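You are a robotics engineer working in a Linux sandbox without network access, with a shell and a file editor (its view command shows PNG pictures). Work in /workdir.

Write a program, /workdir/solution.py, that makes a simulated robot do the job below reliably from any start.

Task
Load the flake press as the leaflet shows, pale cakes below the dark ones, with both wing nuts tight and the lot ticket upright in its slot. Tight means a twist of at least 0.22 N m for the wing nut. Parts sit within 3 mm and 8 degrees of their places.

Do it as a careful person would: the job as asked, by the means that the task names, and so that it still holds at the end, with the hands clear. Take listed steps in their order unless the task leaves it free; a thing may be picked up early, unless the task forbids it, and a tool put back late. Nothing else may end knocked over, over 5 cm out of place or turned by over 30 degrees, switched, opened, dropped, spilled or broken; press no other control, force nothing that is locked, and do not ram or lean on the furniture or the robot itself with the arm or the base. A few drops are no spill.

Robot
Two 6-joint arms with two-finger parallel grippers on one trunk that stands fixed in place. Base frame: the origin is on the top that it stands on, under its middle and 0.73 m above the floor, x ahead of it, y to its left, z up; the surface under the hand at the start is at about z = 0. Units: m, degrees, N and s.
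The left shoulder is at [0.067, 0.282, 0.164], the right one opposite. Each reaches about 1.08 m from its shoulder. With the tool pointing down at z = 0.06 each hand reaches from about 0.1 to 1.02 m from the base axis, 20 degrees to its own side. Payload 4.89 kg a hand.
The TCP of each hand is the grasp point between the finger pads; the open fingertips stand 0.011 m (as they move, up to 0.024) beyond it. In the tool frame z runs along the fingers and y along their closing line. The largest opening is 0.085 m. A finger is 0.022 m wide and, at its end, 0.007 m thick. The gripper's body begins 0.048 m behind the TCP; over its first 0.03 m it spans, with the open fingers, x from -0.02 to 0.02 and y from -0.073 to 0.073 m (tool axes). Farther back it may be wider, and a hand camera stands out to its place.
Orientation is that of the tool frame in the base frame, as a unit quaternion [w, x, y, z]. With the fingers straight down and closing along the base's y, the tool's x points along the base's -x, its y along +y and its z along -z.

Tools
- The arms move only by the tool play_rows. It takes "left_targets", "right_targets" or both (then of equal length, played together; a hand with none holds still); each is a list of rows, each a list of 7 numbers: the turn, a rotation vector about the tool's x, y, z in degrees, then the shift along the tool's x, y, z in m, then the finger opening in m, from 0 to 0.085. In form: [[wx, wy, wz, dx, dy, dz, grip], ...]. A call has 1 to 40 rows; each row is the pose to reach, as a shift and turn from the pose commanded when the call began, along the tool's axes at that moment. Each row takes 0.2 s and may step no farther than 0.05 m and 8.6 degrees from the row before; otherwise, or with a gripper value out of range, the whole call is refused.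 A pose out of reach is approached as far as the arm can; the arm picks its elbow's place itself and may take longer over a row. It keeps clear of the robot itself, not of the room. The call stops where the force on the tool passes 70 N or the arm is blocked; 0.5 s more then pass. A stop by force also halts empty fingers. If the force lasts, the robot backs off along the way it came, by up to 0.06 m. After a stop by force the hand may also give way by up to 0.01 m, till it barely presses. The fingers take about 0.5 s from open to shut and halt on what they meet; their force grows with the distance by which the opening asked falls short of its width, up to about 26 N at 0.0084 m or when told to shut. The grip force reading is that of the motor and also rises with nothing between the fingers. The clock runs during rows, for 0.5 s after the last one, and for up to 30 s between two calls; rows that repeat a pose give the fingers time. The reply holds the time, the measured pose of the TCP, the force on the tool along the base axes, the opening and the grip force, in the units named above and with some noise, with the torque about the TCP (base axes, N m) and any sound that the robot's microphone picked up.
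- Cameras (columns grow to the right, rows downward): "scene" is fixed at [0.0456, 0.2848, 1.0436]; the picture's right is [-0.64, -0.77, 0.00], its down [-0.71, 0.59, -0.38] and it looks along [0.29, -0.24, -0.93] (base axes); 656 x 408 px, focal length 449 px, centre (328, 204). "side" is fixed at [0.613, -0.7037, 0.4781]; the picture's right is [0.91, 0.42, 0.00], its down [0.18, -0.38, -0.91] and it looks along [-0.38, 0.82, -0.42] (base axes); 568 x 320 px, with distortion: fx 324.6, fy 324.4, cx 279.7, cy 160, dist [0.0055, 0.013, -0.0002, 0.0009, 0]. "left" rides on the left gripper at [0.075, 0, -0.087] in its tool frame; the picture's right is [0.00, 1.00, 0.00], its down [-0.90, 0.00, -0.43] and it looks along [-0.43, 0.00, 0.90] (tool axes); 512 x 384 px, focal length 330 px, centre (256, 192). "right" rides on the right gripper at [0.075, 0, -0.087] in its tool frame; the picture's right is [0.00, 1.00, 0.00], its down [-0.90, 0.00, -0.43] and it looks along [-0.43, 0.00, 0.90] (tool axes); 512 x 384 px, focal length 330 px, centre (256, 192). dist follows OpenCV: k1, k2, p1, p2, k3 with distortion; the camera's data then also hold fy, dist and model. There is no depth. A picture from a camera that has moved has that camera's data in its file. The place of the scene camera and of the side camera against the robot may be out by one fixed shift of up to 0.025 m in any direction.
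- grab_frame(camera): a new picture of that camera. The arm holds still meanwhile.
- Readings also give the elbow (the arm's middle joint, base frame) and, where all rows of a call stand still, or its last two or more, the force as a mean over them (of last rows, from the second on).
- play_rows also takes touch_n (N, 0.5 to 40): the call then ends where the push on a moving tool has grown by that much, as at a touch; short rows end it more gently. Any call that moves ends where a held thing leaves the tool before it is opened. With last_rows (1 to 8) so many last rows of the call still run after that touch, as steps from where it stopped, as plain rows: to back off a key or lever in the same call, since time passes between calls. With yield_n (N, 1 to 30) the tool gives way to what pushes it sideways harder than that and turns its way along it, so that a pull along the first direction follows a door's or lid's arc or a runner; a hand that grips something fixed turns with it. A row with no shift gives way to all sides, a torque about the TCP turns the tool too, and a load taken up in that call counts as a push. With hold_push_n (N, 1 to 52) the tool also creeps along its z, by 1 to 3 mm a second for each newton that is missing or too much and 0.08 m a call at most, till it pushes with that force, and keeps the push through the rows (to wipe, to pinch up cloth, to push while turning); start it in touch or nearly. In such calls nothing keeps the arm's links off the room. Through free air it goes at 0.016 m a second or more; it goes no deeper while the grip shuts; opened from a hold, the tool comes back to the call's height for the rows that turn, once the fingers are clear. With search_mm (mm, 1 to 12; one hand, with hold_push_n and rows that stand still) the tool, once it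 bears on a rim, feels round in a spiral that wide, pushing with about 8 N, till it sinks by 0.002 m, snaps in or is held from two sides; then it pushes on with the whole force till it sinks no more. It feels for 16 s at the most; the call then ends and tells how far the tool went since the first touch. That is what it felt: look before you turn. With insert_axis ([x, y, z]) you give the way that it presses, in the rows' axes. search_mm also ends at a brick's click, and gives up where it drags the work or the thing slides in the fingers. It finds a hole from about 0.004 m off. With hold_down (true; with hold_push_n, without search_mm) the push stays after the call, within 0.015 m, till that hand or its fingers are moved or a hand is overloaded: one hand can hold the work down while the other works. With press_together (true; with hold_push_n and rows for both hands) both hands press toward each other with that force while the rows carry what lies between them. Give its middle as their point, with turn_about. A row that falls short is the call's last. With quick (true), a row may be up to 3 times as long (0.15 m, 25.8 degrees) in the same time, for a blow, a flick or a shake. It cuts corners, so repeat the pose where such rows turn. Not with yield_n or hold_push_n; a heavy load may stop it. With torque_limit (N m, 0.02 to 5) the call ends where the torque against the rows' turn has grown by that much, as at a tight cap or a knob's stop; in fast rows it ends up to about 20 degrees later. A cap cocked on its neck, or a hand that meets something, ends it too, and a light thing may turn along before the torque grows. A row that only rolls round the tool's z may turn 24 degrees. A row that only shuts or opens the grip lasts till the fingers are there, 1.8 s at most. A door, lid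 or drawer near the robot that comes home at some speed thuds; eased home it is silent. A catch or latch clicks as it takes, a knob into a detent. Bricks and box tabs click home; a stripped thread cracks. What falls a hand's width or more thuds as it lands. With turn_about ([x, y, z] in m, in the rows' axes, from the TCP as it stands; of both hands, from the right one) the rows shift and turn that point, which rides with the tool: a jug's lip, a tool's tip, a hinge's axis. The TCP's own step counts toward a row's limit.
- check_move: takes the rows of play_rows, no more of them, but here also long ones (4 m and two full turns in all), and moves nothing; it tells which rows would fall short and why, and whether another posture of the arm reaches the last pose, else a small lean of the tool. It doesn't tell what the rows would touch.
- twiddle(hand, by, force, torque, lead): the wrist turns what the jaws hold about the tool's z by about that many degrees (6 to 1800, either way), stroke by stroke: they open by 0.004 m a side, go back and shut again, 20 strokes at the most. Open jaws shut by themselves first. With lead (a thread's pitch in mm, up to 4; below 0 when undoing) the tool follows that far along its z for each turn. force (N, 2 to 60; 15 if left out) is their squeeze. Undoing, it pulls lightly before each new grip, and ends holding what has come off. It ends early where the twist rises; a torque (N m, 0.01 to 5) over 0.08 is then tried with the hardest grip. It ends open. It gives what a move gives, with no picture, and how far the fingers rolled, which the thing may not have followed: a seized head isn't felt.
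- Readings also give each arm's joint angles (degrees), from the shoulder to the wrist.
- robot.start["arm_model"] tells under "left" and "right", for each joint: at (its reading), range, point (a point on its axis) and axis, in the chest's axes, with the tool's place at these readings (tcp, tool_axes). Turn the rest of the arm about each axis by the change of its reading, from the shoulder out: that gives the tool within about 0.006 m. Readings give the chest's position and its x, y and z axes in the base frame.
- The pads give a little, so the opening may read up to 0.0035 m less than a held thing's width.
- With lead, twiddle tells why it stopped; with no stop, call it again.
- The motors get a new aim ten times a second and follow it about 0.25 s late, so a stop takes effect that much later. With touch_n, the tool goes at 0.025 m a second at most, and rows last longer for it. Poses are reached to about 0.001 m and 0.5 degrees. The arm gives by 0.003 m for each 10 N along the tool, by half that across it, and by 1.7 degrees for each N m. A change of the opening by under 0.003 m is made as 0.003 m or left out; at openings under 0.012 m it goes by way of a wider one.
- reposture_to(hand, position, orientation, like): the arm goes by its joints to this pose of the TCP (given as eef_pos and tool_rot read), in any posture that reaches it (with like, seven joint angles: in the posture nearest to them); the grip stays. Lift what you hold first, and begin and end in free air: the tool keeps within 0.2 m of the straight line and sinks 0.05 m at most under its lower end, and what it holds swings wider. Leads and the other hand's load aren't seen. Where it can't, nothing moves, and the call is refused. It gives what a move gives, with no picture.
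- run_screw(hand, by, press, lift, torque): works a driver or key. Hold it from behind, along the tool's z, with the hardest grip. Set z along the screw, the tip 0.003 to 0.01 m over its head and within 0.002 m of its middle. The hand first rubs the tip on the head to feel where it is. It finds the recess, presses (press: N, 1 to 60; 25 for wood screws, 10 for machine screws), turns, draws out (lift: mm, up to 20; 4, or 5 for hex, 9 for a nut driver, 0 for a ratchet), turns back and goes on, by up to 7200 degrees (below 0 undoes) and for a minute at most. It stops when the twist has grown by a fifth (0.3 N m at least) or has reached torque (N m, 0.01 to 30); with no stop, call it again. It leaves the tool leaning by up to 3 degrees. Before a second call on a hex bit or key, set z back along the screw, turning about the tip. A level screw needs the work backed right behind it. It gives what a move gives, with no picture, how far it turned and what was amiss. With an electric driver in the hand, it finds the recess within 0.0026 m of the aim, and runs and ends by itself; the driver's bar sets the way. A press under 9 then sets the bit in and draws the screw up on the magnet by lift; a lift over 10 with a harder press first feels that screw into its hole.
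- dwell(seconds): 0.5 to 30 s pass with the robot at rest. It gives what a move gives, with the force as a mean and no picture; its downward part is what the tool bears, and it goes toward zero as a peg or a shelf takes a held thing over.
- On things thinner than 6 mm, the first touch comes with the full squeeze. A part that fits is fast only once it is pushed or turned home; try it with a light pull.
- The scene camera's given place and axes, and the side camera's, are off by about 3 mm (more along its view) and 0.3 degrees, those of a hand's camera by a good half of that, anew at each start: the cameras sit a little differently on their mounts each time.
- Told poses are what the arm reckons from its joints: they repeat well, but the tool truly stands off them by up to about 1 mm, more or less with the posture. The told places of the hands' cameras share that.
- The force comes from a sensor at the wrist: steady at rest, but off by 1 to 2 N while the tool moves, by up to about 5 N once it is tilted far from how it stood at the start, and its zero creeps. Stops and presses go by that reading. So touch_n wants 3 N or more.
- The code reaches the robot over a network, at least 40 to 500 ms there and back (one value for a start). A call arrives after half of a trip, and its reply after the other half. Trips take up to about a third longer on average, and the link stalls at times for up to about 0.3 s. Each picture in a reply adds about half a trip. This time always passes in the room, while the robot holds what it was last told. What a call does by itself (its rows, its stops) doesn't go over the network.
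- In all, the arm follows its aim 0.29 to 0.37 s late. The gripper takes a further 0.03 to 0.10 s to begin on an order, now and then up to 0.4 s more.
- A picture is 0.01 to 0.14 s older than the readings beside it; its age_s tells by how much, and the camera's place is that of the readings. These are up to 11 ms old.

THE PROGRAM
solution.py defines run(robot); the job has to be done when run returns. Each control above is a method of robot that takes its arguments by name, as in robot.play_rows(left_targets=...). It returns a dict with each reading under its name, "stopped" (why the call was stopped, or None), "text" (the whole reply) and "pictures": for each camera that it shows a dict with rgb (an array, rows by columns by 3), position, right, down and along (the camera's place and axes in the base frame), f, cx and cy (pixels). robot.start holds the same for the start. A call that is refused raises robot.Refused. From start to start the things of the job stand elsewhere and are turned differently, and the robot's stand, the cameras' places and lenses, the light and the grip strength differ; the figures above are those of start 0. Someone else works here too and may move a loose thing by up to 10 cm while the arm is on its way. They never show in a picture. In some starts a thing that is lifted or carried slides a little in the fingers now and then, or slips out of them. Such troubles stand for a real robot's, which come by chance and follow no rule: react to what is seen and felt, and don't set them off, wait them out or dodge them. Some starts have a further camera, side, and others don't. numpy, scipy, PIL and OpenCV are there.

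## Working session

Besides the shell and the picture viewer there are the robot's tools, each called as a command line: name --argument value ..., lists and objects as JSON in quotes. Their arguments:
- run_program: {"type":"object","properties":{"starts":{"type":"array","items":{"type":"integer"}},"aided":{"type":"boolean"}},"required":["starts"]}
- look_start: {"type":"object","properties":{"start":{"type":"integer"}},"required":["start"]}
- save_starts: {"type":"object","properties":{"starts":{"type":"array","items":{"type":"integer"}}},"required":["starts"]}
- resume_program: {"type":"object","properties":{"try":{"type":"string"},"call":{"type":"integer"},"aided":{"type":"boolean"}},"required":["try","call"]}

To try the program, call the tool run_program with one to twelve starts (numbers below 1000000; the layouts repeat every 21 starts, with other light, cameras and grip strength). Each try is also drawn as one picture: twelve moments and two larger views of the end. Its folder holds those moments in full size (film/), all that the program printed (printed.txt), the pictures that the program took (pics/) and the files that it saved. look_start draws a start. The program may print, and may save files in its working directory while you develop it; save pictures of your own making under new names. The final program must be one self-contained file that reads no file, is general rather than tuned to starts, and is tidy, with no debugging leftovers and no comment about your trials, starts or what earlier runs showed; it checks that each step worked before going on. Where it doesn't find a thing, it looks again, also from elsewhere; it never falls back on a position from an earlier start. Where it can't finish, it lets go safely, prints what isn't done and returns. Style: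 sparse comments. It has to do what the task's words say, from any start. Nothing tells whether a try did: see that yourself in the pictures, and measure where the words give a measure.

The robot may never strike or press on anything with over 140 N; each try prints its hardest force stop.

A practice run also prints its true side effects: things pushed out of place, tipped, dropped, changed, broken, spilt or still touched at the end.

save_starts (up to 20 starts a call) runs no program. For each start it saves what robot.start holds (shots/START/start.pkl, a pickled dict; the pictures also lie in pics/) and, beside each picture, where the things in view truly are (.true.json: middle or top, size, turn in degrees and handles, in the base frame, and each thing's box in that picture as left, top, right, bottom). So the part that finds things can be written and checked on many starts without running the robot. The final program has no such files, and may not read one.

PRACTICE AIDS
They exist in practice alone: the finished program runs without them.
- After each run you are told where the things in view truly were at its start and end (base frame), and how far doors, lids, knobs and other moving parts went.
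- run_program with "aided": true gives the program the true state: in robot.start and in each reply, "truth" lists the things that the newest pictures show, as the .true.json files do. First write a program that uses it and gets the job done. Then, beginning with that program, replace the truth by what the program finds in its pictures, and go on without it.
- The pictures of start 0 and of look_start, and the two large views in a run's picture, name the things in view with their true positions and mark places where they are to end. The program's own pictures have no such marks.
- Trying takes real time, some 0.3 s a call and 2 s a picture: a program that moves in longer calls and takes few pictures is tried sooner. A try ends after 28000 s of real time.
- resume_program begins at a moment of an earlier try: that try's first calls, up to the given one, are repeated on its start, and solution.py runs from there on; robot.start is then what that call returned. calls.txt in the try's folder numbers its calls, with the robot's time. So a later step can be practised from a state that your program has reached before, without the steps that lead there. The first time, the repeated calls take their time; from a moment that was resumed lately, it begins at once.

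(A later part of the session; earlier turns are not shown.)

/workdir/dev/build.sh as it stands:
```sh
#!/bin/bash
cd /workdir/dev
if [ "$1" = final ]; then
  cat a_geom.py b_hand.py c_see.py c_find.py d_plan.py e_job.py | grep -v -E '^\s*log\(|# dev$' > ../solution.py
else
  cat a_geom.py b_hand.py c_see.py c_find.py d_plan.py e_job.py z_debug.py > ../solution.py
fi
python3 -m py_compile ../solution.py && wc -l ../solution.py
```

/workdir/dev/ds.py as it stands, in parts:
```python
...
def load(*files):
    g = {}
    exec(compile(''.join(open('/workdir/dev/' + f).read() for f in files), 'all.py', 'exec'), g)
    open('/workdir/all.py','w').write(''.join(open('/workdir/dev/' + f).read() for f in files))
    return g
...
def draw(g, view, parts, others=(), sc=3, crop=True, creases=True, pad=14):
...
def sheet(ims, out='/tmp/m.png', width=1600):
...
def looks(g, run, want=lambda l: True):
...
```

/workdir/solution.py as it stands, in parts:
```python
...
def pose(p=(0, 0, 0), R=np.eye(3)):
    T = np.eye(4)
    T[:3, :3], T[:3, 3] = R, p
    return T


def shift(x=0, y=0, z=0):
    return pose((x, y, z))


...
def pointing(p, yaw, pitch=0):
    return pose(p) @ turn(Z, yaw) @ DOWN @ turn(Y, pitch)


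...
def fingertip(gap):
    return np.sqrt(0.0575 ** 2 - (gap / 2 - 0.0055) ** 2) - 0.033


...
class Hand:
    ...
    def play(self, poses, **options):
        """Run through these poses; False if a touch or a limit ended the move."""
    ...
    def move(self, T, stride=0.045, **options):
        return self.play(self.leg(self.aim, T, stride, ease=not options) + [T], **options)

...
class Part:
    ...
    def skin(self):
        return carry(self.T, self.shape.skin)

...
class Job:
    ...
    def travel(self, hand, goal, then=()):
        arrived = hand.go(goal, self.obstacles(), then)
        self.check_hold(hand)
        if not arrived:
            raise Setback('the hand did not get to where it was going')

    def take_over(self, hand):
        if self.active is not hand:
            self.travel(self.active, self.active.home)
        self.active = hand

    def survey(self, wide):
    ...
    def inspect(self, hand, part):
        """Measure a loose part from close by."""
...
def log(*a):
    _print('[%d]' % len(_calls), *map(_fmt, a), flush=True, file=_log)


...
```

run_program --starts '[128,129,136,137]' --aided true

```text
start 128: the program ran to its end; ended at 2028 s after 1300 calls; force stops 0; side effects: none; picture: runs/027_start128/film.png
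truly, at the start (base frame, m): press bed middle [0.335, -0.021, 0.065], turned 32.0 degrees; pale leaf cake middle [0.233, 0.319, 0.019], turned 114.0 degrees; dark leaf cake middle [0.315, 0.3, 0.019], turned -95.0 degrees; parting plate middle [0.312, -0.185, 0.023], turned -90.0 degrees; follower block middle [0.397, 0.3, 0.025], turned -90.0 degrees; die spring middle [0.22, 0.122, 0.024], turned -151.0 degrees; pale leaf cake middle [0.222, 0.218, 0.019], turned -118.0 degrees; dark leaf cake middle [0.315, 0.215, 0.019], turned -85.0 degrees; parting plate middle [0.312, -0.27, 0.023], turned -90.0 degrees; follower block middle [0.428, 0.223, 0.025], turned 167.0 degrees; die spring middle [0.386, 0.133, 0.024], turned 3.0 degrees; yoke bar middle [0.4, -0.25, 0.017], turned -90.0 degrees; lot ticket middle [0.315, -0.335, 0.036], turned 180.0 degrees; wing nut middle [0.21, -0.205, 0.022], turned 175.0 degrees; wing nut middle [0.215, -0.249, 0.022], turned 53.0 degrees; flake press leaflet middle [0.61, -0.024, 0.133], turned -92.0 degrees
truly, at the end (base frame, m): press bed middle [0.335, -0.021, 0.065], turned 32.0 degrees; pale leaf cake middle [0.304, -0.039, 0.026], turned 32.0 degrees; dark leaf cake middle [0.304, -0.04, 0.047], turned 32.0 degrees; parting plate middle [0.367, -0.002, 0.036], turned -59.0 degrees; follower block middle [0.367, -0.002, 0.069], turned -58.0 degrees; die spring middle [0.22, 0.122, 0.024], turned -151.0 degrees; pale leaf cake middle [0.366, -0.003, 0.026], turned 121.0 degrees; dark leaf cake middle [0.367, -0.002, 0.047], turned -58.0 degrees; parting plate middle [0.305, -0.04, 0.036], turned 122.0 degrees; follower block middle [0.304, -0.04, 0.069], turned -149.0 degrees; die spring middle [0.386, 0.133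, 0.024], turned 3.0 degrees; yoke bar middle [0.369, -0.094, 0.02], turned -149.0 degrees; lot ticket middle [0.315, -0.335, 0.036], turned 180.0 degrees; wing nut middle [0.21, -0.205, 0.022], turned 175.0 degrees; wing nut middle [0.215, -0.249, 0.022], turned 53.0 degrees; filter flannel middle [0.425, -0.503, 0.02], its own corners [[0.413, -0.508, 0.001], [0.348, -0.59, 0.01], [0.378, -0.591, 0.041], [0.547, -0.441, 0.001]], 26% lying open
[77] Setback: the pale cake has slipped out of the fingers.
[189] Setback: row 1 steps farther than a row can; nothing moved.
[329] Setback: the dark cake has slipped out of the fingers.
[436] Setback: the follower block has slipped out of the fingers.
[525] Setback: the yoke bar has slipped out of the fingers.
[569] Setback: no hand can take the yoke bar.
[625] Setback: no hand can take the yoke bar.
[681] Setback: no hand can take the yoke bar.
[737] Setback: no hand can take the yoke bar.
[793] Setback: no hand can take the yoke bar.
[849] Setback: no hand can take the yoke bar.
[905] Setback: no hand can take the yoke bar.
[961] Setback: no hand can take the yoke bar.
[1017] Setback: no hand can take the yoke bar.
[1073] Setback: no hand can take the yoke bar.
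[1129] Setback: no hand can take the yoke bar.
[1185] Setback: no hand can take the yoke bar.
[1241] Setback: no hand can take the yoke bar.
[1297] Setback: no hand can take the yoke bar.
[1300] Not done: 1 x yoke bar not in place, 2 x die spring not in place, 2 x wing nut not in place, 1 x lot ticket not in place, wing nuts not tight

start 129: the program ran to its end; ended at 2659 s after 1355 calls; force stops 0; side effects: none; picture: runs/027_start129/film.png
truly, at the start (base frame, m): press bed middle [0.275, -0.016, 0.065], turned 157.0 degrees; pale leaf cake middle [0.205, 0.318, 0.019], turned -15.0 degrees; dark leaf cake middle [0.315, 0.3, 0.019], turned -95.0 degrees; parting plate middle [0.312, -0.185, 0.023], turned -90.0 degrees; follower block middle [0.397, 0.3, 0.025], turned -90.0 degrees; die spring middle [0.326, 0.152, 0.024], turned 75.0 degrees; pale leaf cake middle [0.202, 0.164, 0.019], turned 135.0 degrees; dark leaf cake middle [0.315, 0.215, 0.019], turned -85.0 degrees; parting plate middle [0.312, -0.27, 0.023], turned -90.0 degrees; follower block middle [0.397, 0.215, 0.025], turned -90.0 degrees; die spring middle [0.217, 0.231, 0.024], turned 151.0 degrees; yoke bar middle [0.4, -0.25, 0.017], turned -90.0 degrees; lot ticket middle [0.315, -0.335, 0.036], turned 180.0 degrees; wing nut middle [0.233, -0.19, 0.022], turned 90.0 degrees; wing nut middle [0.237, -0.322, 0.022], turned -39.0 degrees; flake press leaflet middle [0.594, 0.049, 0.133], turned -85.0 degrees
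truly, at the end (base frame, m): press bed middle [0.275, -0.016, 0.065], turned 157.0 degrees; pale leaf cake middle [0.308, -0.03, 0.026], turned 67.0 degrees; dark leaf cake middle [0.309, -0.03, 0.047], turned 67.0 degrees; parting plate middle [0.309, -0.031, 0.036], turned -113.0 degrees; follower block middle [0.308, -0.031, 0.069], turned -23.0 degrees; die spring middle [0.326, 0.152, 0.024], turned 75.0 degrees; pale leaf cake middle [0.241, -0.002, 0.026], turned 157.0 degrees; dark leaf cake middle [0.242, -0.002, 0.047], turned -113.0 degrees; parting plate middle [0.242, -0.003, 0.036], turned 157.0 degrees; follower block middle [0.242, -0.003, 0.069], turned -113.0 degrees; die spring middle [0.217, 0.231, 0.024], turned 151.0 degrees; yoke bar middle [0.336, -0.121, 0.011], turned 180.0 degrees; lot ticket middle [0.315, -0.335, 0.036], turned 180.0 degrees; wing nut middle [0.231, -0.189, 0.022], turned 77.0 degrees; wing nut middle [0.237, -0.322, 0.022], turned -39.0 degrees; filter flannel middle [0.425, -0.503, 0.02], its own corners [[0.413, -0.508, 0.001], [0.348, -0.59, 0.01], [0.378, -0.591, 0.041], [0.547, -0.441, 0.001]], 26% lying open
[80] Setback: the pale cake has slipped out of the fingers.
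[195] Setback: row 1 steps farther than a row can; nothing moved.
[332] Setback: the dark cake has slipped out of the fingers.
[439] Setback: the follower block has slipped out of the fingers.
[552] Setback: the yoke bar has slipped out of the fingers.
[596] Setback: no hand can take the yoke bar.
[654] Setback: no hand can take the yoke bar.
[712] Setback: no hand can take the yoke bar.
[770] Setback: no hand can take the yoke bar.
[828] Setback: no hand can take the yoke bar.
[886] Setback: no hand can take the yoke bar.
[944] Setback: no hand can take the yoke bar.
[1002] Setback: no hand can take the yoke bar.
[1060] Setback: no hand can take the yoke bar.
[1118] Setback: no hand can take the yoke bar.
[1176] Setback: no hand can take the yoke bar.
[1234] Setback: no hand can take the yoke bar.
[1292] Setback: no hand can take the yoke bar.
[1350] Setback: no hand can take the yoke bar.
[1355] Not done: 1 x yoke bar not in place, 2 x die spring not in place, 2 x wing nut not in place, 1 x lot ticket not in place, wing nuts not tight

start 136: the program ran to its end; ended at 2533 s after 1420 calls; force stops 0; side effects: none; picture: runs/027_start136/film.png
truly, at the start (base frame, m): press bed middle [0.288, -0.028, 0.065], turned 19.0 degrees; pale leaf cake middle [0.215, 0.316, 0.019], turned 152.0 degrees; dark leaf cake middle [0.306, 0.308, 0.019], turned -89.0 degrees; parting plate middle [0.308, -0.179, 0.023], turned -88.0 degrees; follower block middle [0.383, 0.342, 0.025], turned 74.0 degrees; die spring middle [0.328, 0.171, 0.024], turned 31.0 degrees; pale leaf cake middle [0.211, 0.155, 0.019], turned 50.0 degrees; dark leaf cake middle [0.314, 0.224, 0.019], turned -79.0 degrees; parting plate middle [0.311, -0.264, 0.023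], turned -88.0 degrees; follower block middle [0.425, 0.25, 0.025], turned 161.0 degrees; die spring middle [0.413, 0.162, 0.024], turned -155.0 degrees; yoke bar middle [0.398, -0.241, 0.017], turned -88.0 degrees; lot ticket middle [0.317, -0.329, 0.036], turned -178.0 degrees; wing nut middle [0.238, -0.21, 0.022], turned -130.0 degrees; wing nut middle [0.234, -0.321, 0.022], turned -51.0 degrees; flake press leaflet middle [0.584, -0.083, 0.133], turned -88.0 degrees
truly, at the end (base frame, m): press bed middle [0.292, -0.012, 0.065], turned 11.0 degrees; pale leaf cake middle [0.328, -0.005, 0.026], turned -79.0 degrees; dark leaf cake middle [0.256, -0.02, 0.047], turned 11.0 degrees; parting plate middle [0.257, -0.018, 0.036], turned -79.0 degrees; follower block middle [0.328, -0.001, 0.074], turned 99.0 degrees; die spring middle [0.33, 0.165, 0.024], turned 34.0 degrees; pale leaf cake middle [0.258, -0.018, 0.026], turned 101.0 degrees; dark leaf cake middle [0.327, -0.006, 0.047], turned -80.0 degrees; parting plate middle [0.328, -0.005, 0.037], turned 11.0 degrees; follower block middle [0.257, -0.019, 0.069], turned -169.0 degrees; die spring middle [0.413, 0.162, 0.024], turned -155.0 degrees; yoke bar middle [0.398, -0.241, 0.017], turned -88.0 degrees; lot ticket middle [0.317, -0.329, 0.036], turned -178.0 degrees; wing nut middle [0.238, -0.21, 0.022], turned -130.0 degrees; wing nut middle [0.234, -0.321, 0.022], turned -51.0 degrees; filter flannel middle [0.425, -0.503, 0.02], its own corners [[0.413, -0.508, 0.001], [0.348, -0.59, 0.01], [0.378, -0.591, 0.041], [0.547, -0.441, 0.001]], 26% lying open
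[77] Setback: the pale cake has slipped out of the fingers.
[159] Setback: the pale cake has been moved.
[240] Setback: the parting plate has slipped out of the fingers.
[359] Setback: the dark cake has slipped out of the fingers.
[385] Setback: no dark cake is in sight.
[482] Setback: the dark cake is not where it was seen.
[562] Setback: the follower block has slipped out of the fingers.
[624] Setback: the follower block does not go home.
[692] Setback: the follower block is not where it was seen.
[738] Setback: the follower block is not where it was seen.
[796] Setback: the follower block is not where it was seen.
[854] Setback: the follower block is not where it was seen.
[912] Setback: the follower block is not where it was seen.
[950] Setback: no follower block is in sight.
[995] Setback: the follower block is not where it was seen.
[1053] Setback: the follower block is not where it was seen.
[1091] Setback: no follower block is in sight.
[1127] Setback: no follower block is in sight.
[1183] Setback: the follower block is not where it was seen.
[1241] Setback: the follower block is not where it was seen.
[1299] Setback: the follower block is not where it was seen.
[1357] Setback: the follower block is not where it was seen.
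[1415] Setback: the follower block is not where it was seen.
[1420] Not done: 1 x follower block not in place, 1 x yoke bar not in place, 2 x die spring not in place, 2 x wing nut not in place, 1 x lot ticket not in place, wing nuts not tight

start 137: the program ran to its end; ended at 3094 s after 1577 calls; force stops 0; side effects: none; picture: runs/027_start137/film.png
truly, at the start (base frame, m): press bed middle [0.273, -0.006, 0.065], turned -160.0 degrees; pale leaf cake middle [0.202, 0.296, 0.019], turned -33.0 degrees; dark leaf cake middle [0.315, 0.3, 0.019], turned -95.0 degrees; parting plate middle [0.319, -0.183, 0.023], turned -93.0 degrees; follower block middle [0.397, 0.3, 0.025], turned -90.0 degrees; die spring middle [0.427, 0.127, 0.024], turned -127.0 degrees; pale leaf cake middle [0.203, 0.135, 0.019], turned -67.0 degrees; dark leaf cake middle [0.285, 0.21, 0.019], turned 88.0 degrees; parting plate middle [0.314, -0.268, 0.023], turned -93.0 degrees; follower block middle [0.393, 0.187, 0.025], turned -67.0 degrees; die spring middle [0.333, 0.153, 0.024], turned -31.0 degrees; yoke bar middle [0.403, -0.253, 0.017], turned -93.0 degrees; lot ticket middle [0.314, -0.333, 0.036], turned 177.0 degrees; wing nut middle [0.24, -0.184, 0.022], turned 87.0 degrees; wing nut middle [0.229, -0.26, 0.022], turned 73.0 degrees; filter flannel middle [0.425, -0.503, 0.02], its own corners [[0.413, -0.508, 0.001], [0.348, -0.59, 0.01], [0.378, -0.591, 0.041], [0.548, -0.441, 0.001]], 26% lying open
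truly, at the end (base frame, m): press bed middle [0.273, -0.006, 0.065], turned -160.0 degrees; pale leaf cake middle [0.307, 0.007, 0.026], turned 20.0 degrees; dark leaf cake middle [0.239, -0.018, 0.047], turned 20.0 degrees; parting plate middle [0.308, 0.007, 0.037], turned -70.0 degrees; follower block middle [0.3, -0.005, 0.076], turned 23.0 degrees; die spring middle [0.427, 0.127, 0.024], turned -127.0 degrees; pale leaf cake middle [0.24, -0.019, 0.026], turned 20.0 degrees; dark leaf cake middle [0.307, 0.006, 0.047], turned 110.0 degrees; parting plate middle [0.239, -0.019, 0.036], turned -160.0 degrees; follower block middle [0.239, -0.018, 0.069], turned -70.0 degrees; die spring middle [0.335, 0.15, 0.024], turned -31.0 degrees; yoke bar middle [0.403, -0.253, 0.017], turned -93.0 degrees; lot ticket middle [0.314, -0.333, 0.036], turned 177.0 degrees; wing nut middle [0.24, -0.184, 0.022], turned 87.0 degrees; wing nut middle [0.229, -0.26, 0.022], turned 73.0 degrees; filter flannel middle [0.425, -0.503, 0.02], its own corners [[0.413, -0.508, 0.001], [0.348, -0.59, 0.01], [0.378, -0.591, 0.041], [0.548, -0.441, 0.001]], 26% lying open
[77] Setback: the pale cake has slipped out of the fingers.
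[190] Setback: the parting plate has slipped out of the fingers.
[327] Setback: the dark cake has slipped out of the fingers.
[373] Setback: the dark cake is not where it was seen.
[435] Setback: the fingers met something on their way to the dark cake.
[638] Setback: the follower block has slipped out of the fingers.
[697] Setback: the follower block does not go home.
[756] Setback: the follower block does not go home.
[835] Setback: the follower block is not where it was seen.
[868] Setback: the follower block is not where it was seen.
[915] Setback: the follower block is not where it was seen.
[971] Setback: the follower block is not where it was seen.
[1029] Setback: the follower block is not where it was seen.
[1090] Setback: the follower block has been moved.
[1148] Setback: the follower block is not where it was seen.
[1195] Setback: the follower block is not where it was seen.
[1242] Setback: the follower block is not where it was seen.
[1300] Setback: the follower block is not where it was seen.
[1358] Setback: the follower block is not where it was seen.
[1405] Setback: the follower block is not where it was seen.
[1452] Setback: the follower block is not where it was seen.
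[1510] Setback: the follower block is not where it was seen.
[1572] Setback: the fingers met something on their way to the follower block.
[1577] Not done: 1 x follower block not in place, 1 x yoke bar not in place, 2 x die spring not in place, 2 x wing nut not in place, 1 x lot ticket not in place, wing nuts not tight
```

```bash
cd /workdir; for r in 128 129; do grep -E "INJECTED" runs/027_start$r/log.txt; grep -A3 -m1 "no hand can take" -B3 runs/027_start$r/log.txt | cut -c1-200 | head -4; done; /tmp/lg 027_start136 555 700 170 | grep -v -E "press check|pre-grasp|survey"; cd dev; python3 - <<'E'
import ds, numpy as np
g=ds.load(*ds.ALL)
ims=[]
for run,a,b in (('027_start128',550,569),('027_start129',575,596)):
  for l,v in list(ds.looks(g,run,lambda l:a<=l['call']<=b and l['tag']=='inspect'))[:3]:
    ims.append(ds.draw(g,v,[g['Part'](*l['part'])],[l['P']]+l['A'],sc=1,crop=False))
ds.sheet(ims)
E
```

```text
[75] !! INJECTED DROP pale cake [418.1, 300.3, 190.3]
[188] !! INJECTED DROP parting plate [356.8, -52.0, 149.3]
[327] !! INJECTED DROP dark cake [350.6, 89.2, 138.3]
[434] !! INJECTED DROP follower block [366.1, -2.4, 189.8]
[523] !! INJECTED DROP yoke bar [344.7, -101.9, 190.0]
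[560] press right 3 <[336.1, -21.0, 0.0] yaw 31.8 tilt 0.0> 0.7484 [-0.4, -0.3, -0.2, -0.0, -0.0, -0.0]
[569]   inspect 3 <[369.6, -93.4, 20.5] yaw 30.9 tilt 84.7> 0.7388
[569] == yoke bar None
[569] !! Setback: no hand can take the yoke bar.
[78] !! INJECTED DROP pale cake [306.6, 126.1, 188.9]
[194] !! INJECTED DROP parting plate [310.2, -213.7, 92.5]
[330] !! INJECTED DROP dark cake [313.6, 248.0, 81.6]
[437] !! INJECTED DROP follower block [390.6, 275.2, 190.2]
[550] !! INJECTED DROP yoke bar [328.5, -138.7, 190.0]
[587] press right 3 <[274.8, -17.0, 0.0] yaw 156.9 tilt 0.1> 0.7948 [1.9, -1.1, -1.8, -0.1, -0.1, -0.1]
[596]   inspect 3 <[335.7, -122.0, 7.7] yaw -1.0 tilt 7.1> 0.7047
[596] == yoke bar None
[596] !! Setback: no hand can take the yoke bar.
[557]   gripped 0.0501 41.9 [0.7, -0.0, 0.0]
[558] == follower block follower block
[560] !! INJECTED DROP follower block [328.0, 0.5, 175.3]
[562] !! Setback: the follower block has slipped out of the fingers.
[586] press right 3 <[291.9, -12.0, -0.0] yaw 10.9 tilt 0.0> 0.6677 [0.3, 1.0, 0.2, -0.1, 0.0, -0.0]
[586]   seated? follower block -1 [1.4, 2.4, -4.0] 7.448 -0.01792
[586]   seated? follower block 1 [-1.1, 3.1, 4.8] 11.45 0.8171
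[586] == follower block None
[597] press left 3 <[291.6, -12.3, -0.0] yaw 11.0 tilt 0.0> 0.6795 [1.2, 0.9, -0.5, -0.1, 0.0, -0.0]
[606]   inspect 3 <[424.1, 249.2, 25.0] yaw 70.9 tilt 0.0> 0.8775
[606]   grasp 1.225 <[424.1, 249.2, 39.1] yaw 160.9 tilt 180.0> 0.05
[611]   gripped 0.0501 42.1 [-0.2, -0.0, 0.3]
[612] == follower block follower block
[615]   TRUE hold follower block [-1.4, 0.0, 4.0] tilt 1
[615]   hold [-0.0, -0.3, 0.1] [-1.0, 0.0, 4.9] (0.5312 0.8302) 7.702
[615] == follower block follower block
[618]   TRUE hold follower block [-0.4, 0.3, -0.7] tilt 1
[618]   hold [-0.0, 0.0, 0.0] [-0.4, 0.0, 0.5] (0.8898 0.892) 0.4027
[620]   lowered 37.24 8.019 [0.0, -1.0, 0.3] [0.5, -0.2]
[621]   search (the left tool went since the first touch: [0.003, -0.0004, -0.0005])
[622]   again 35.94 [-0.4, 0.1, -0.8]
[623]   search (the left tool went since the first touch: [0.0023, -0.0006, -0.0004])
[624]   again 35.54 [-0.7, -1.2, 0.7]
[624] !! Setback: the follower block does not go home.
[628]   TRUE hold follower block [0.0, -0.0, -1.3] tilt 26
[631]   TRUE hold follower block [-0.1, 0.6, -1.5] tilt 26
[634]   TRUE hold follower block [0.5, 0.1, -1.1] tilt 26
[637]   TRUE hold follower block [0.6, -0.1, -1.6] tilt 26
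[660] press right 3 <[292.1, -12.1, 0.0] yaw 10.9 tilt 0.0> 0.6505 [0.3, 1.0, 0.2, -0.1, 0.0, -0.0]
[660]   seated? follower block -1 [0.9, 2.5, -3.4] 4.519 -0.04086
[660]   seated? follower block 1 [0.1, 4.1, 5.1] 11.53 0.8327
[660] == follower block follower block
[665]   TRUE hold follower block [-0.5, 0.1, 3.3] tilt 1
[668]   TRUE hold follower block [-0.9, 0.9, 3.3] tilt 1
[671]   TRUE hold follower block [-1.5, -0.3, 3.1] tilt 1
[671] press left 3 <[291.7, -12.3, 0.0] yaw 11.1 tilt 0.0> 0.7619 [1.2, 0.9, -0.5, -0.1, 0.0, -0.0]
[674]   TRUE hold follower block [-1.4, 0.1, 2.8] tilt 1
[674]   hold [0.0, 0.6, -0.1] [-1.1, 0.0, 4.6] (1.465 1.474) 6.584
[674] == follower block follower block
[677]   TRUE hold follower block [-0.2, 0.3, -1.0] tilt 1
[677]   hold [0.0, -0.1, -0.0] [-0.3, 0.0, 0.7] (1.483 1.486) 0.6157
[680]   lowered -1.543 8.009 [-0.9, -0.1, 2.5] [0.6, 0.4]
[683]   seated? follower block -1 [0.1, 0.2, -0.6] 0.5909 0.597
[683] == follower block None
[692]   inspect 3 <[325.2, 11.0, 64.7] yaw -172.1 tilt 87.1> 0.3257
[692] !! Setback: the follower block is not where it was seen.
```

View /tmp/m.png

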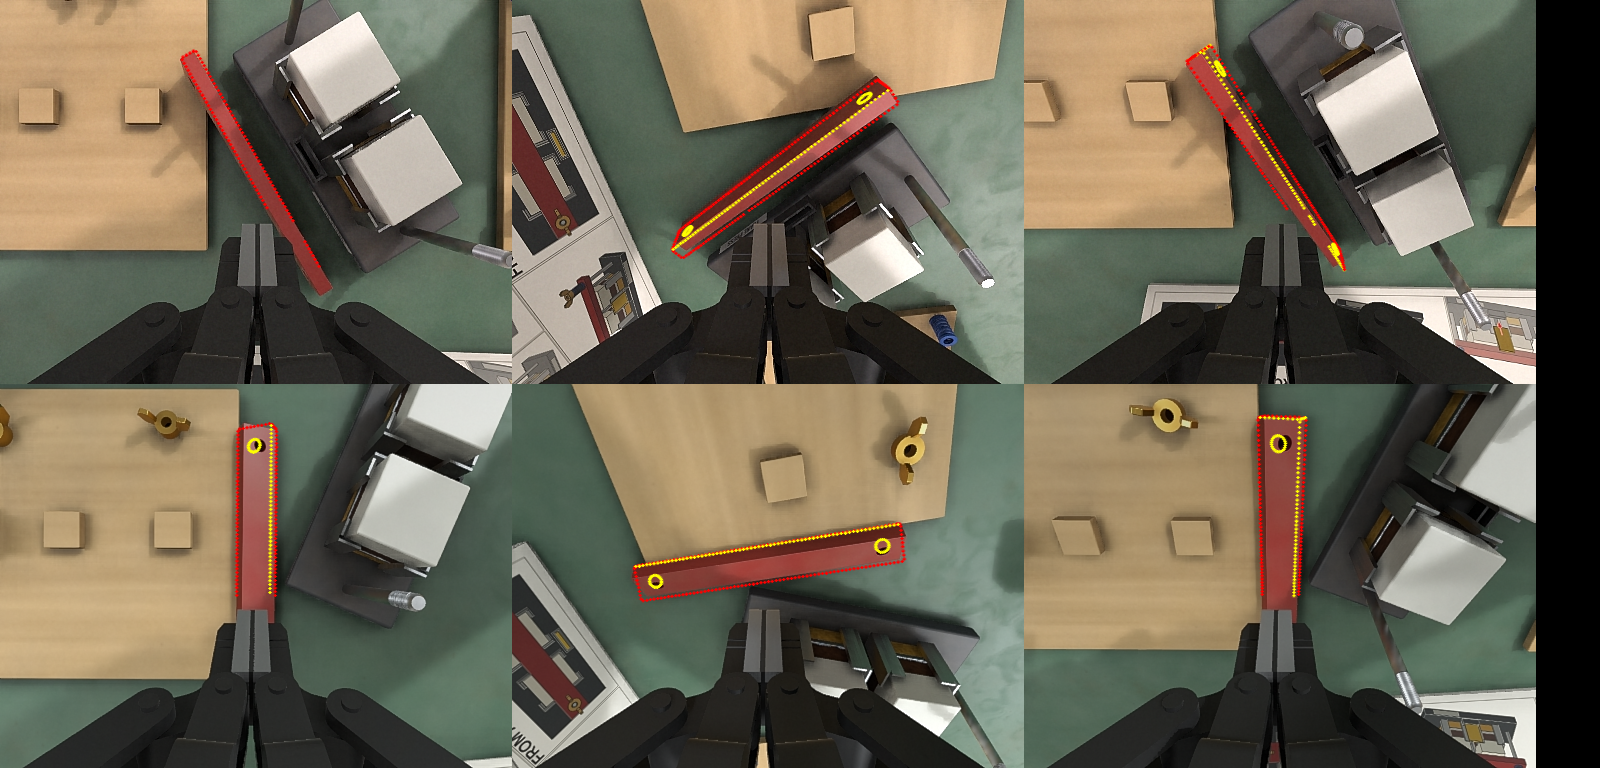

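```bash
cd /workdir; grep -E "press (left|right)|Setback|INJ" runs/027_start136/log.txt | head -24 | cut -c1-90; cd dev; ./build.sh; cat >> ../solution.py <<'E'


def _work(self):
    for hand in self.hands:
        hand.move(hand.home)
    self.survey(False)
    for kind, push, way in (('follower block', 6, (0, -1)), ('dark cake', 4, (0.7, 0.7)), ('yoke bar', 6, (1, 0)), ('yoke bar', 10, (1, 0)), ('yoke bar', 6, (0, 1))):
        part = sorted([p for p in self.loose if p.kind == kind], key=lambda p: -p.T[1, 3] * (kind == 'dark cake') + p.T[1, 3] * (kind != 'dark cake'))[0]
        hand = self.hands[int(part.T[1, 3] < 0)]
        self.take_over(hand)
        self.inspect(hand, part)
        p0 = part.T.copy()
        top = part.skin[:, 2].max()
        T = pointing((*part.T[:2, 3], top + fingertip(0)), 0)
        hand.grip = 0
        self.travel(hand, shift(z=0.03) @ T)
        hand.move(shift(z=-0.003) @ T, 0.004, touch_n=3)
        hand.play([hand.aim] * 2, hold_push_n=push)
        log('pressed', hand.force, hand.T)
        step = 0.035 * np.array([*way, 0])
        hand.play([pose(t * step) @ hand.aim for t in np.linspace(0, 1, 9)[1:]], hold_push_n=push)
        log('dragged', hand.force, hand.T)
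        hand.move(shift(z=0.04) @ hand.aim)
        t = min((t for t in hand.reply['truth'] if 'centre' in t), key=lambda t: norm(t['centre'] - p0[:3, 3] - step * 0.7))
        log('RESULT', kind, push, t['name'], (t['centre'] - p0[:3, 3]) * 1000, t['tilt'], t['yaw'])
        part.T = pose(t['centre'], p0[:3, :3])


Job.work = _work
E
```

```text
[25] press right 3 <[287.7, -28.4, -0.0] yaw 18.8 tilt 0.0> 0.8124 [0.3, 1.0, 0.2, -0.1, 0
[36] press left 3 <[286.9, -28.8, -0.0] yaw 19.0 tilt 0.0> 0.8422 [1.2, 0.9, -0.5, -0.1, 0
[75] !! INJECTED DROP pale cake [255.7, -35.7, 190.9]
[77] !! Setback: the pale cake has slipped out of the fingers.
[101] press right 3 <[287.4, -28.4, -0.0] yaw 18.8 tilt 0.0> 0.7674 [0.3, 1.0, 0.2, -0.1, 
[112] press left 3 <[287.0, -28.7, -0.0] yaw 18.9 tilt 0.0> 0.8179 [1.2, 0.9, -0.5, -0.1, 
[147] press right 3 <[287.6, -28.4, -0.0] yaw 18.8 tilt 0.0> 0.7174 [0.3, 1.0, 0.2, -0.1, 
[159] !! Setback: the pale cake has been moved.
[185] press left 3 <[291.6, -12.3, 0.0] yaw 11.1 tilt 0.0> 0.7701 [1.2, 0.9, -0.5, -0.1, 0
[221] press right 3 <[291.9, -12.2, 0.0] yaw 10.9 tilt 0.0> 0.6569 [0.3, 1.0, 0.2, -0.1, 0
[238] !! INJECTED DROP parting plate [314.4, -203.7, 91.8]
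[240] !! Setback: the parting plate has slipped out of the fingers.
[266] press left 3 <[291.7, -12.3, 0.0] yaw 11.0 tilt 0.0> 0.7042 [1.2, 0.9, -0.5, -0.1, 0
[277] press right 3 <[292.0, -12.0, 0.0] yaw 10.9 tilt 0.0> 0.6635 [0.3, 1.0, 0.2, -0.1, 0
[340] press left 3 <[291.6, -12.4, 0.0] yaw 11.1 tilt 0.0> 0.8109 [1.2, 0.9, -0.5, -0.1, 0
[357] !! INJECTED DROP dark cake [313.5, 190.2, 105.1]
[359] !! Setback: the dark cake has slipped out of the fingers.
[385] press right 3 <[291.9, -12.0, 0.0] yaw 10.9 tilt 0.0> 0.7622 [0.3, 1.0, 0.2, -0.1, 0
[385] !! Setback: no dark cake is in sight.
[421] press left 3 <[291.7, -12.4, -0.0] yaw 11.0 tilt 0.0> 0.8081 [1.2, 0.9, -0.5, -0.1, 
[482] !! Setback: the dark cake is not where it was seen.
[508] press right 3 <[292.1, -12.0, -0.0] yaw 10.9 tilt 0.0> 0.7468 [0.3, 1.0, 0.2, -0.1, 
[519] press left 3 <[291.6, -12.5, -0.0] yaw 11.0 tilt 0.0> 0.7976 [1.2, 0.9, -0.5, -0.1, 
[560] !! INJECTED DROP follower block [328.0, 0.5, 175.3]
1616 ../solution.py
```

run_program --starts '[128]' --aided true

```text
start 128: the program ran to its end; ended at 162 s after 106 calls; force stops 0; side effects: none; picture: runs/028_start128/film.png
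truly, at the start (base frame, m): press bed middle [0.335, -0.021, 0.065], turned 32.0 degrees; pale leaf cake middle [0.233, 0.319, 0.019], turned 114.0 degrees; dark leaf cake middle [0.315, 0.3, 0.019], turned -95.0 degrees; parting plate middle [0.312, -0.185, 0.023], turned -90.0 degrees; follower block middle [0.397, 0.3, 0.025], turned -90.0 degrees; die spring middle [0.22, 0.122, 0.024], turned -151.0 degrees; pale leaf cake middle [0.222, 0.218, 0.019], turned -118.0 degrees; dark leaf cake middle [0.315, 0.215, 0.019], turned -85.0 degrees; parting plate middle [0.312, -0.27, 0.023], turned -90.0 degrees; follower block middle [0.428, 0.223, 0.025], turned 167.0 degrees; die spring middle [0.386, 0.133, 0.024], turned 3.0 degrees; yoke bar middle [0.4, -0.25, 0.017], turned -90.0 degrees; lot ticket middle [0.315, -0.335, 0.036], turned 180.0 degrees; wing nut middle [0.21, -0.205, 0.022], turned 175.0 degrees; wing nut middle [0.215, -0.249, 0.022], turned 53.0 degrees; flake press leaflet middle [0.61, -0.024, 0.133], turned -92.0 degrees
truly, at the end (base frame, m): press bed middle [0.335, -0.021, 0.065], turned 32.0 degrees; pale leaf cake middle [0.233, 0.319, 0.019], turned 114.0 degrees; dark leaf cake middle [0.338, 0.322, 0.019], turned -95.0 degrees; parting plate middle [0.312, -0.185, 0.023], turned -90.0 degrees; follower block middle [0.397, 0.3, 0.025], turned -90.0 degrees; die spring middle [0.22, 0.122, 0.024], turned -151.0 degrees; pale leaf cake middle [0.222, 0.218, 0.019], turned -118.0 degrees; dark leaf cake middle [0.315, 0.215, 0.019], turned -85.0 degrees; parting plate middle [0.312, -0.27, 0.023], turned -90.0 degrees; follower block middle [0.429, 0.188, 0.025], turned 166.0 degrees; die spring middle [0.386, 0.133, 0.024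], turned 3.0 degrees; yoke bar middle [0.457, -0.132, 0.006], turned -90.0 degrees; lot ticket middle [0.315, -0.335, 0.036], turned 180.0 degrees; wing nut middle [0.21, -0.205, 0.022], turned 175.0 degrees; wing nut middle [0.215, -0.249, 0.022], turned 53.0 degrees; filter flannel middle [0.425, -0.503, 0.02], its own corners [[0.413, -0.508, 0.001], [0.348, -0.59, 0.01], [0.378, -0.591, 0.041], [0.547, -0.441, 0.001]], 26% lying open
[106] Not done: 2 x pale cake not in place, 2 x parting plate not in place, 2 x dark cake not in place, 2 x follower block not in place, 1 x yoke bar not in place, 2 x die spring not in place, 2 x wing nut not in place, 1 x lot ticket not in place, wing nuts not tight
```

```bash
cd /workdir; grep -E "pressed|dragged|RESULT|STOP|!!" runs/028*/log.txt | cut -c1-150
```

```text
[40] pressed [-1.3, 0.1, 8.2] <[428.3, 225.4, 62.4] yaw 179.9 tilt 179.8>
[41] dragged [0.0, 3.6, 8.4] <[429.5, 190.6, 62.3] yaw 179.9 tilt 179.8>
[42] RESULT follower block 6 follower block [0.8, -36.8, -2.1] 0 166
[55] pressed [-1.7, 0.5, 6.4] <[315.4, 301.6, 50.6] yaw 180.0 tilt 179.8>
[56] dragged [-1.5, -1.6, 6.1] <[339.5, 325.7, 50.4] yaw 180.0 tilt 179.7>
[57] RESULT dark cake 4 dark leaf cake [22.7, 20.6, -0.0] 0 -95
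[72] pressed [-2.3, -0.5, 9.2] <[401.0, -249.5, 46.7] yaw 180.0 tilt 179.8>
[73] dragged [-2.9, 0.9, 6.8] <[435.9, -249.4, 46.8] yaw 180.0 tilt 179.7>
[74] RESULT yoke bar 6 yoke bar [40.3, 0.8, -5.0] 28 -90
[87] pressed [-0.1, -0.1, 11.4] <[443.0, -248.2, 46.5] yaw 180.0 tilt 179.9>
[88] dragged [-4.0, -0.1, 9.2] <[476.4, -248.2, 35.5] yaw 180.0 tilt 179.7>
[89] RESULT yoke bar 10 yoke bar [20.4, 0.4, -6.2] 0 -90
[102] pressed [-1.6, -0.5, 6.1] <[463.1, -247.6, 35.5] yaw 180.0 tilt 180.0>
[103] dragged [0.2, -3.0, 5.9] <[463.3, -213.6, 35.6] yaw 180.0 tilt 179.8>
[104] RESULT yoke bar 6 yoke bar [-6.1, 115.8, 0.0] 0 -90
[106] !! Not done: 2 x pale cake not in place, 2 x parting plate not in place, 2 x dark cake not in place, 2 x follower block not in place, 1 x yoke b
```

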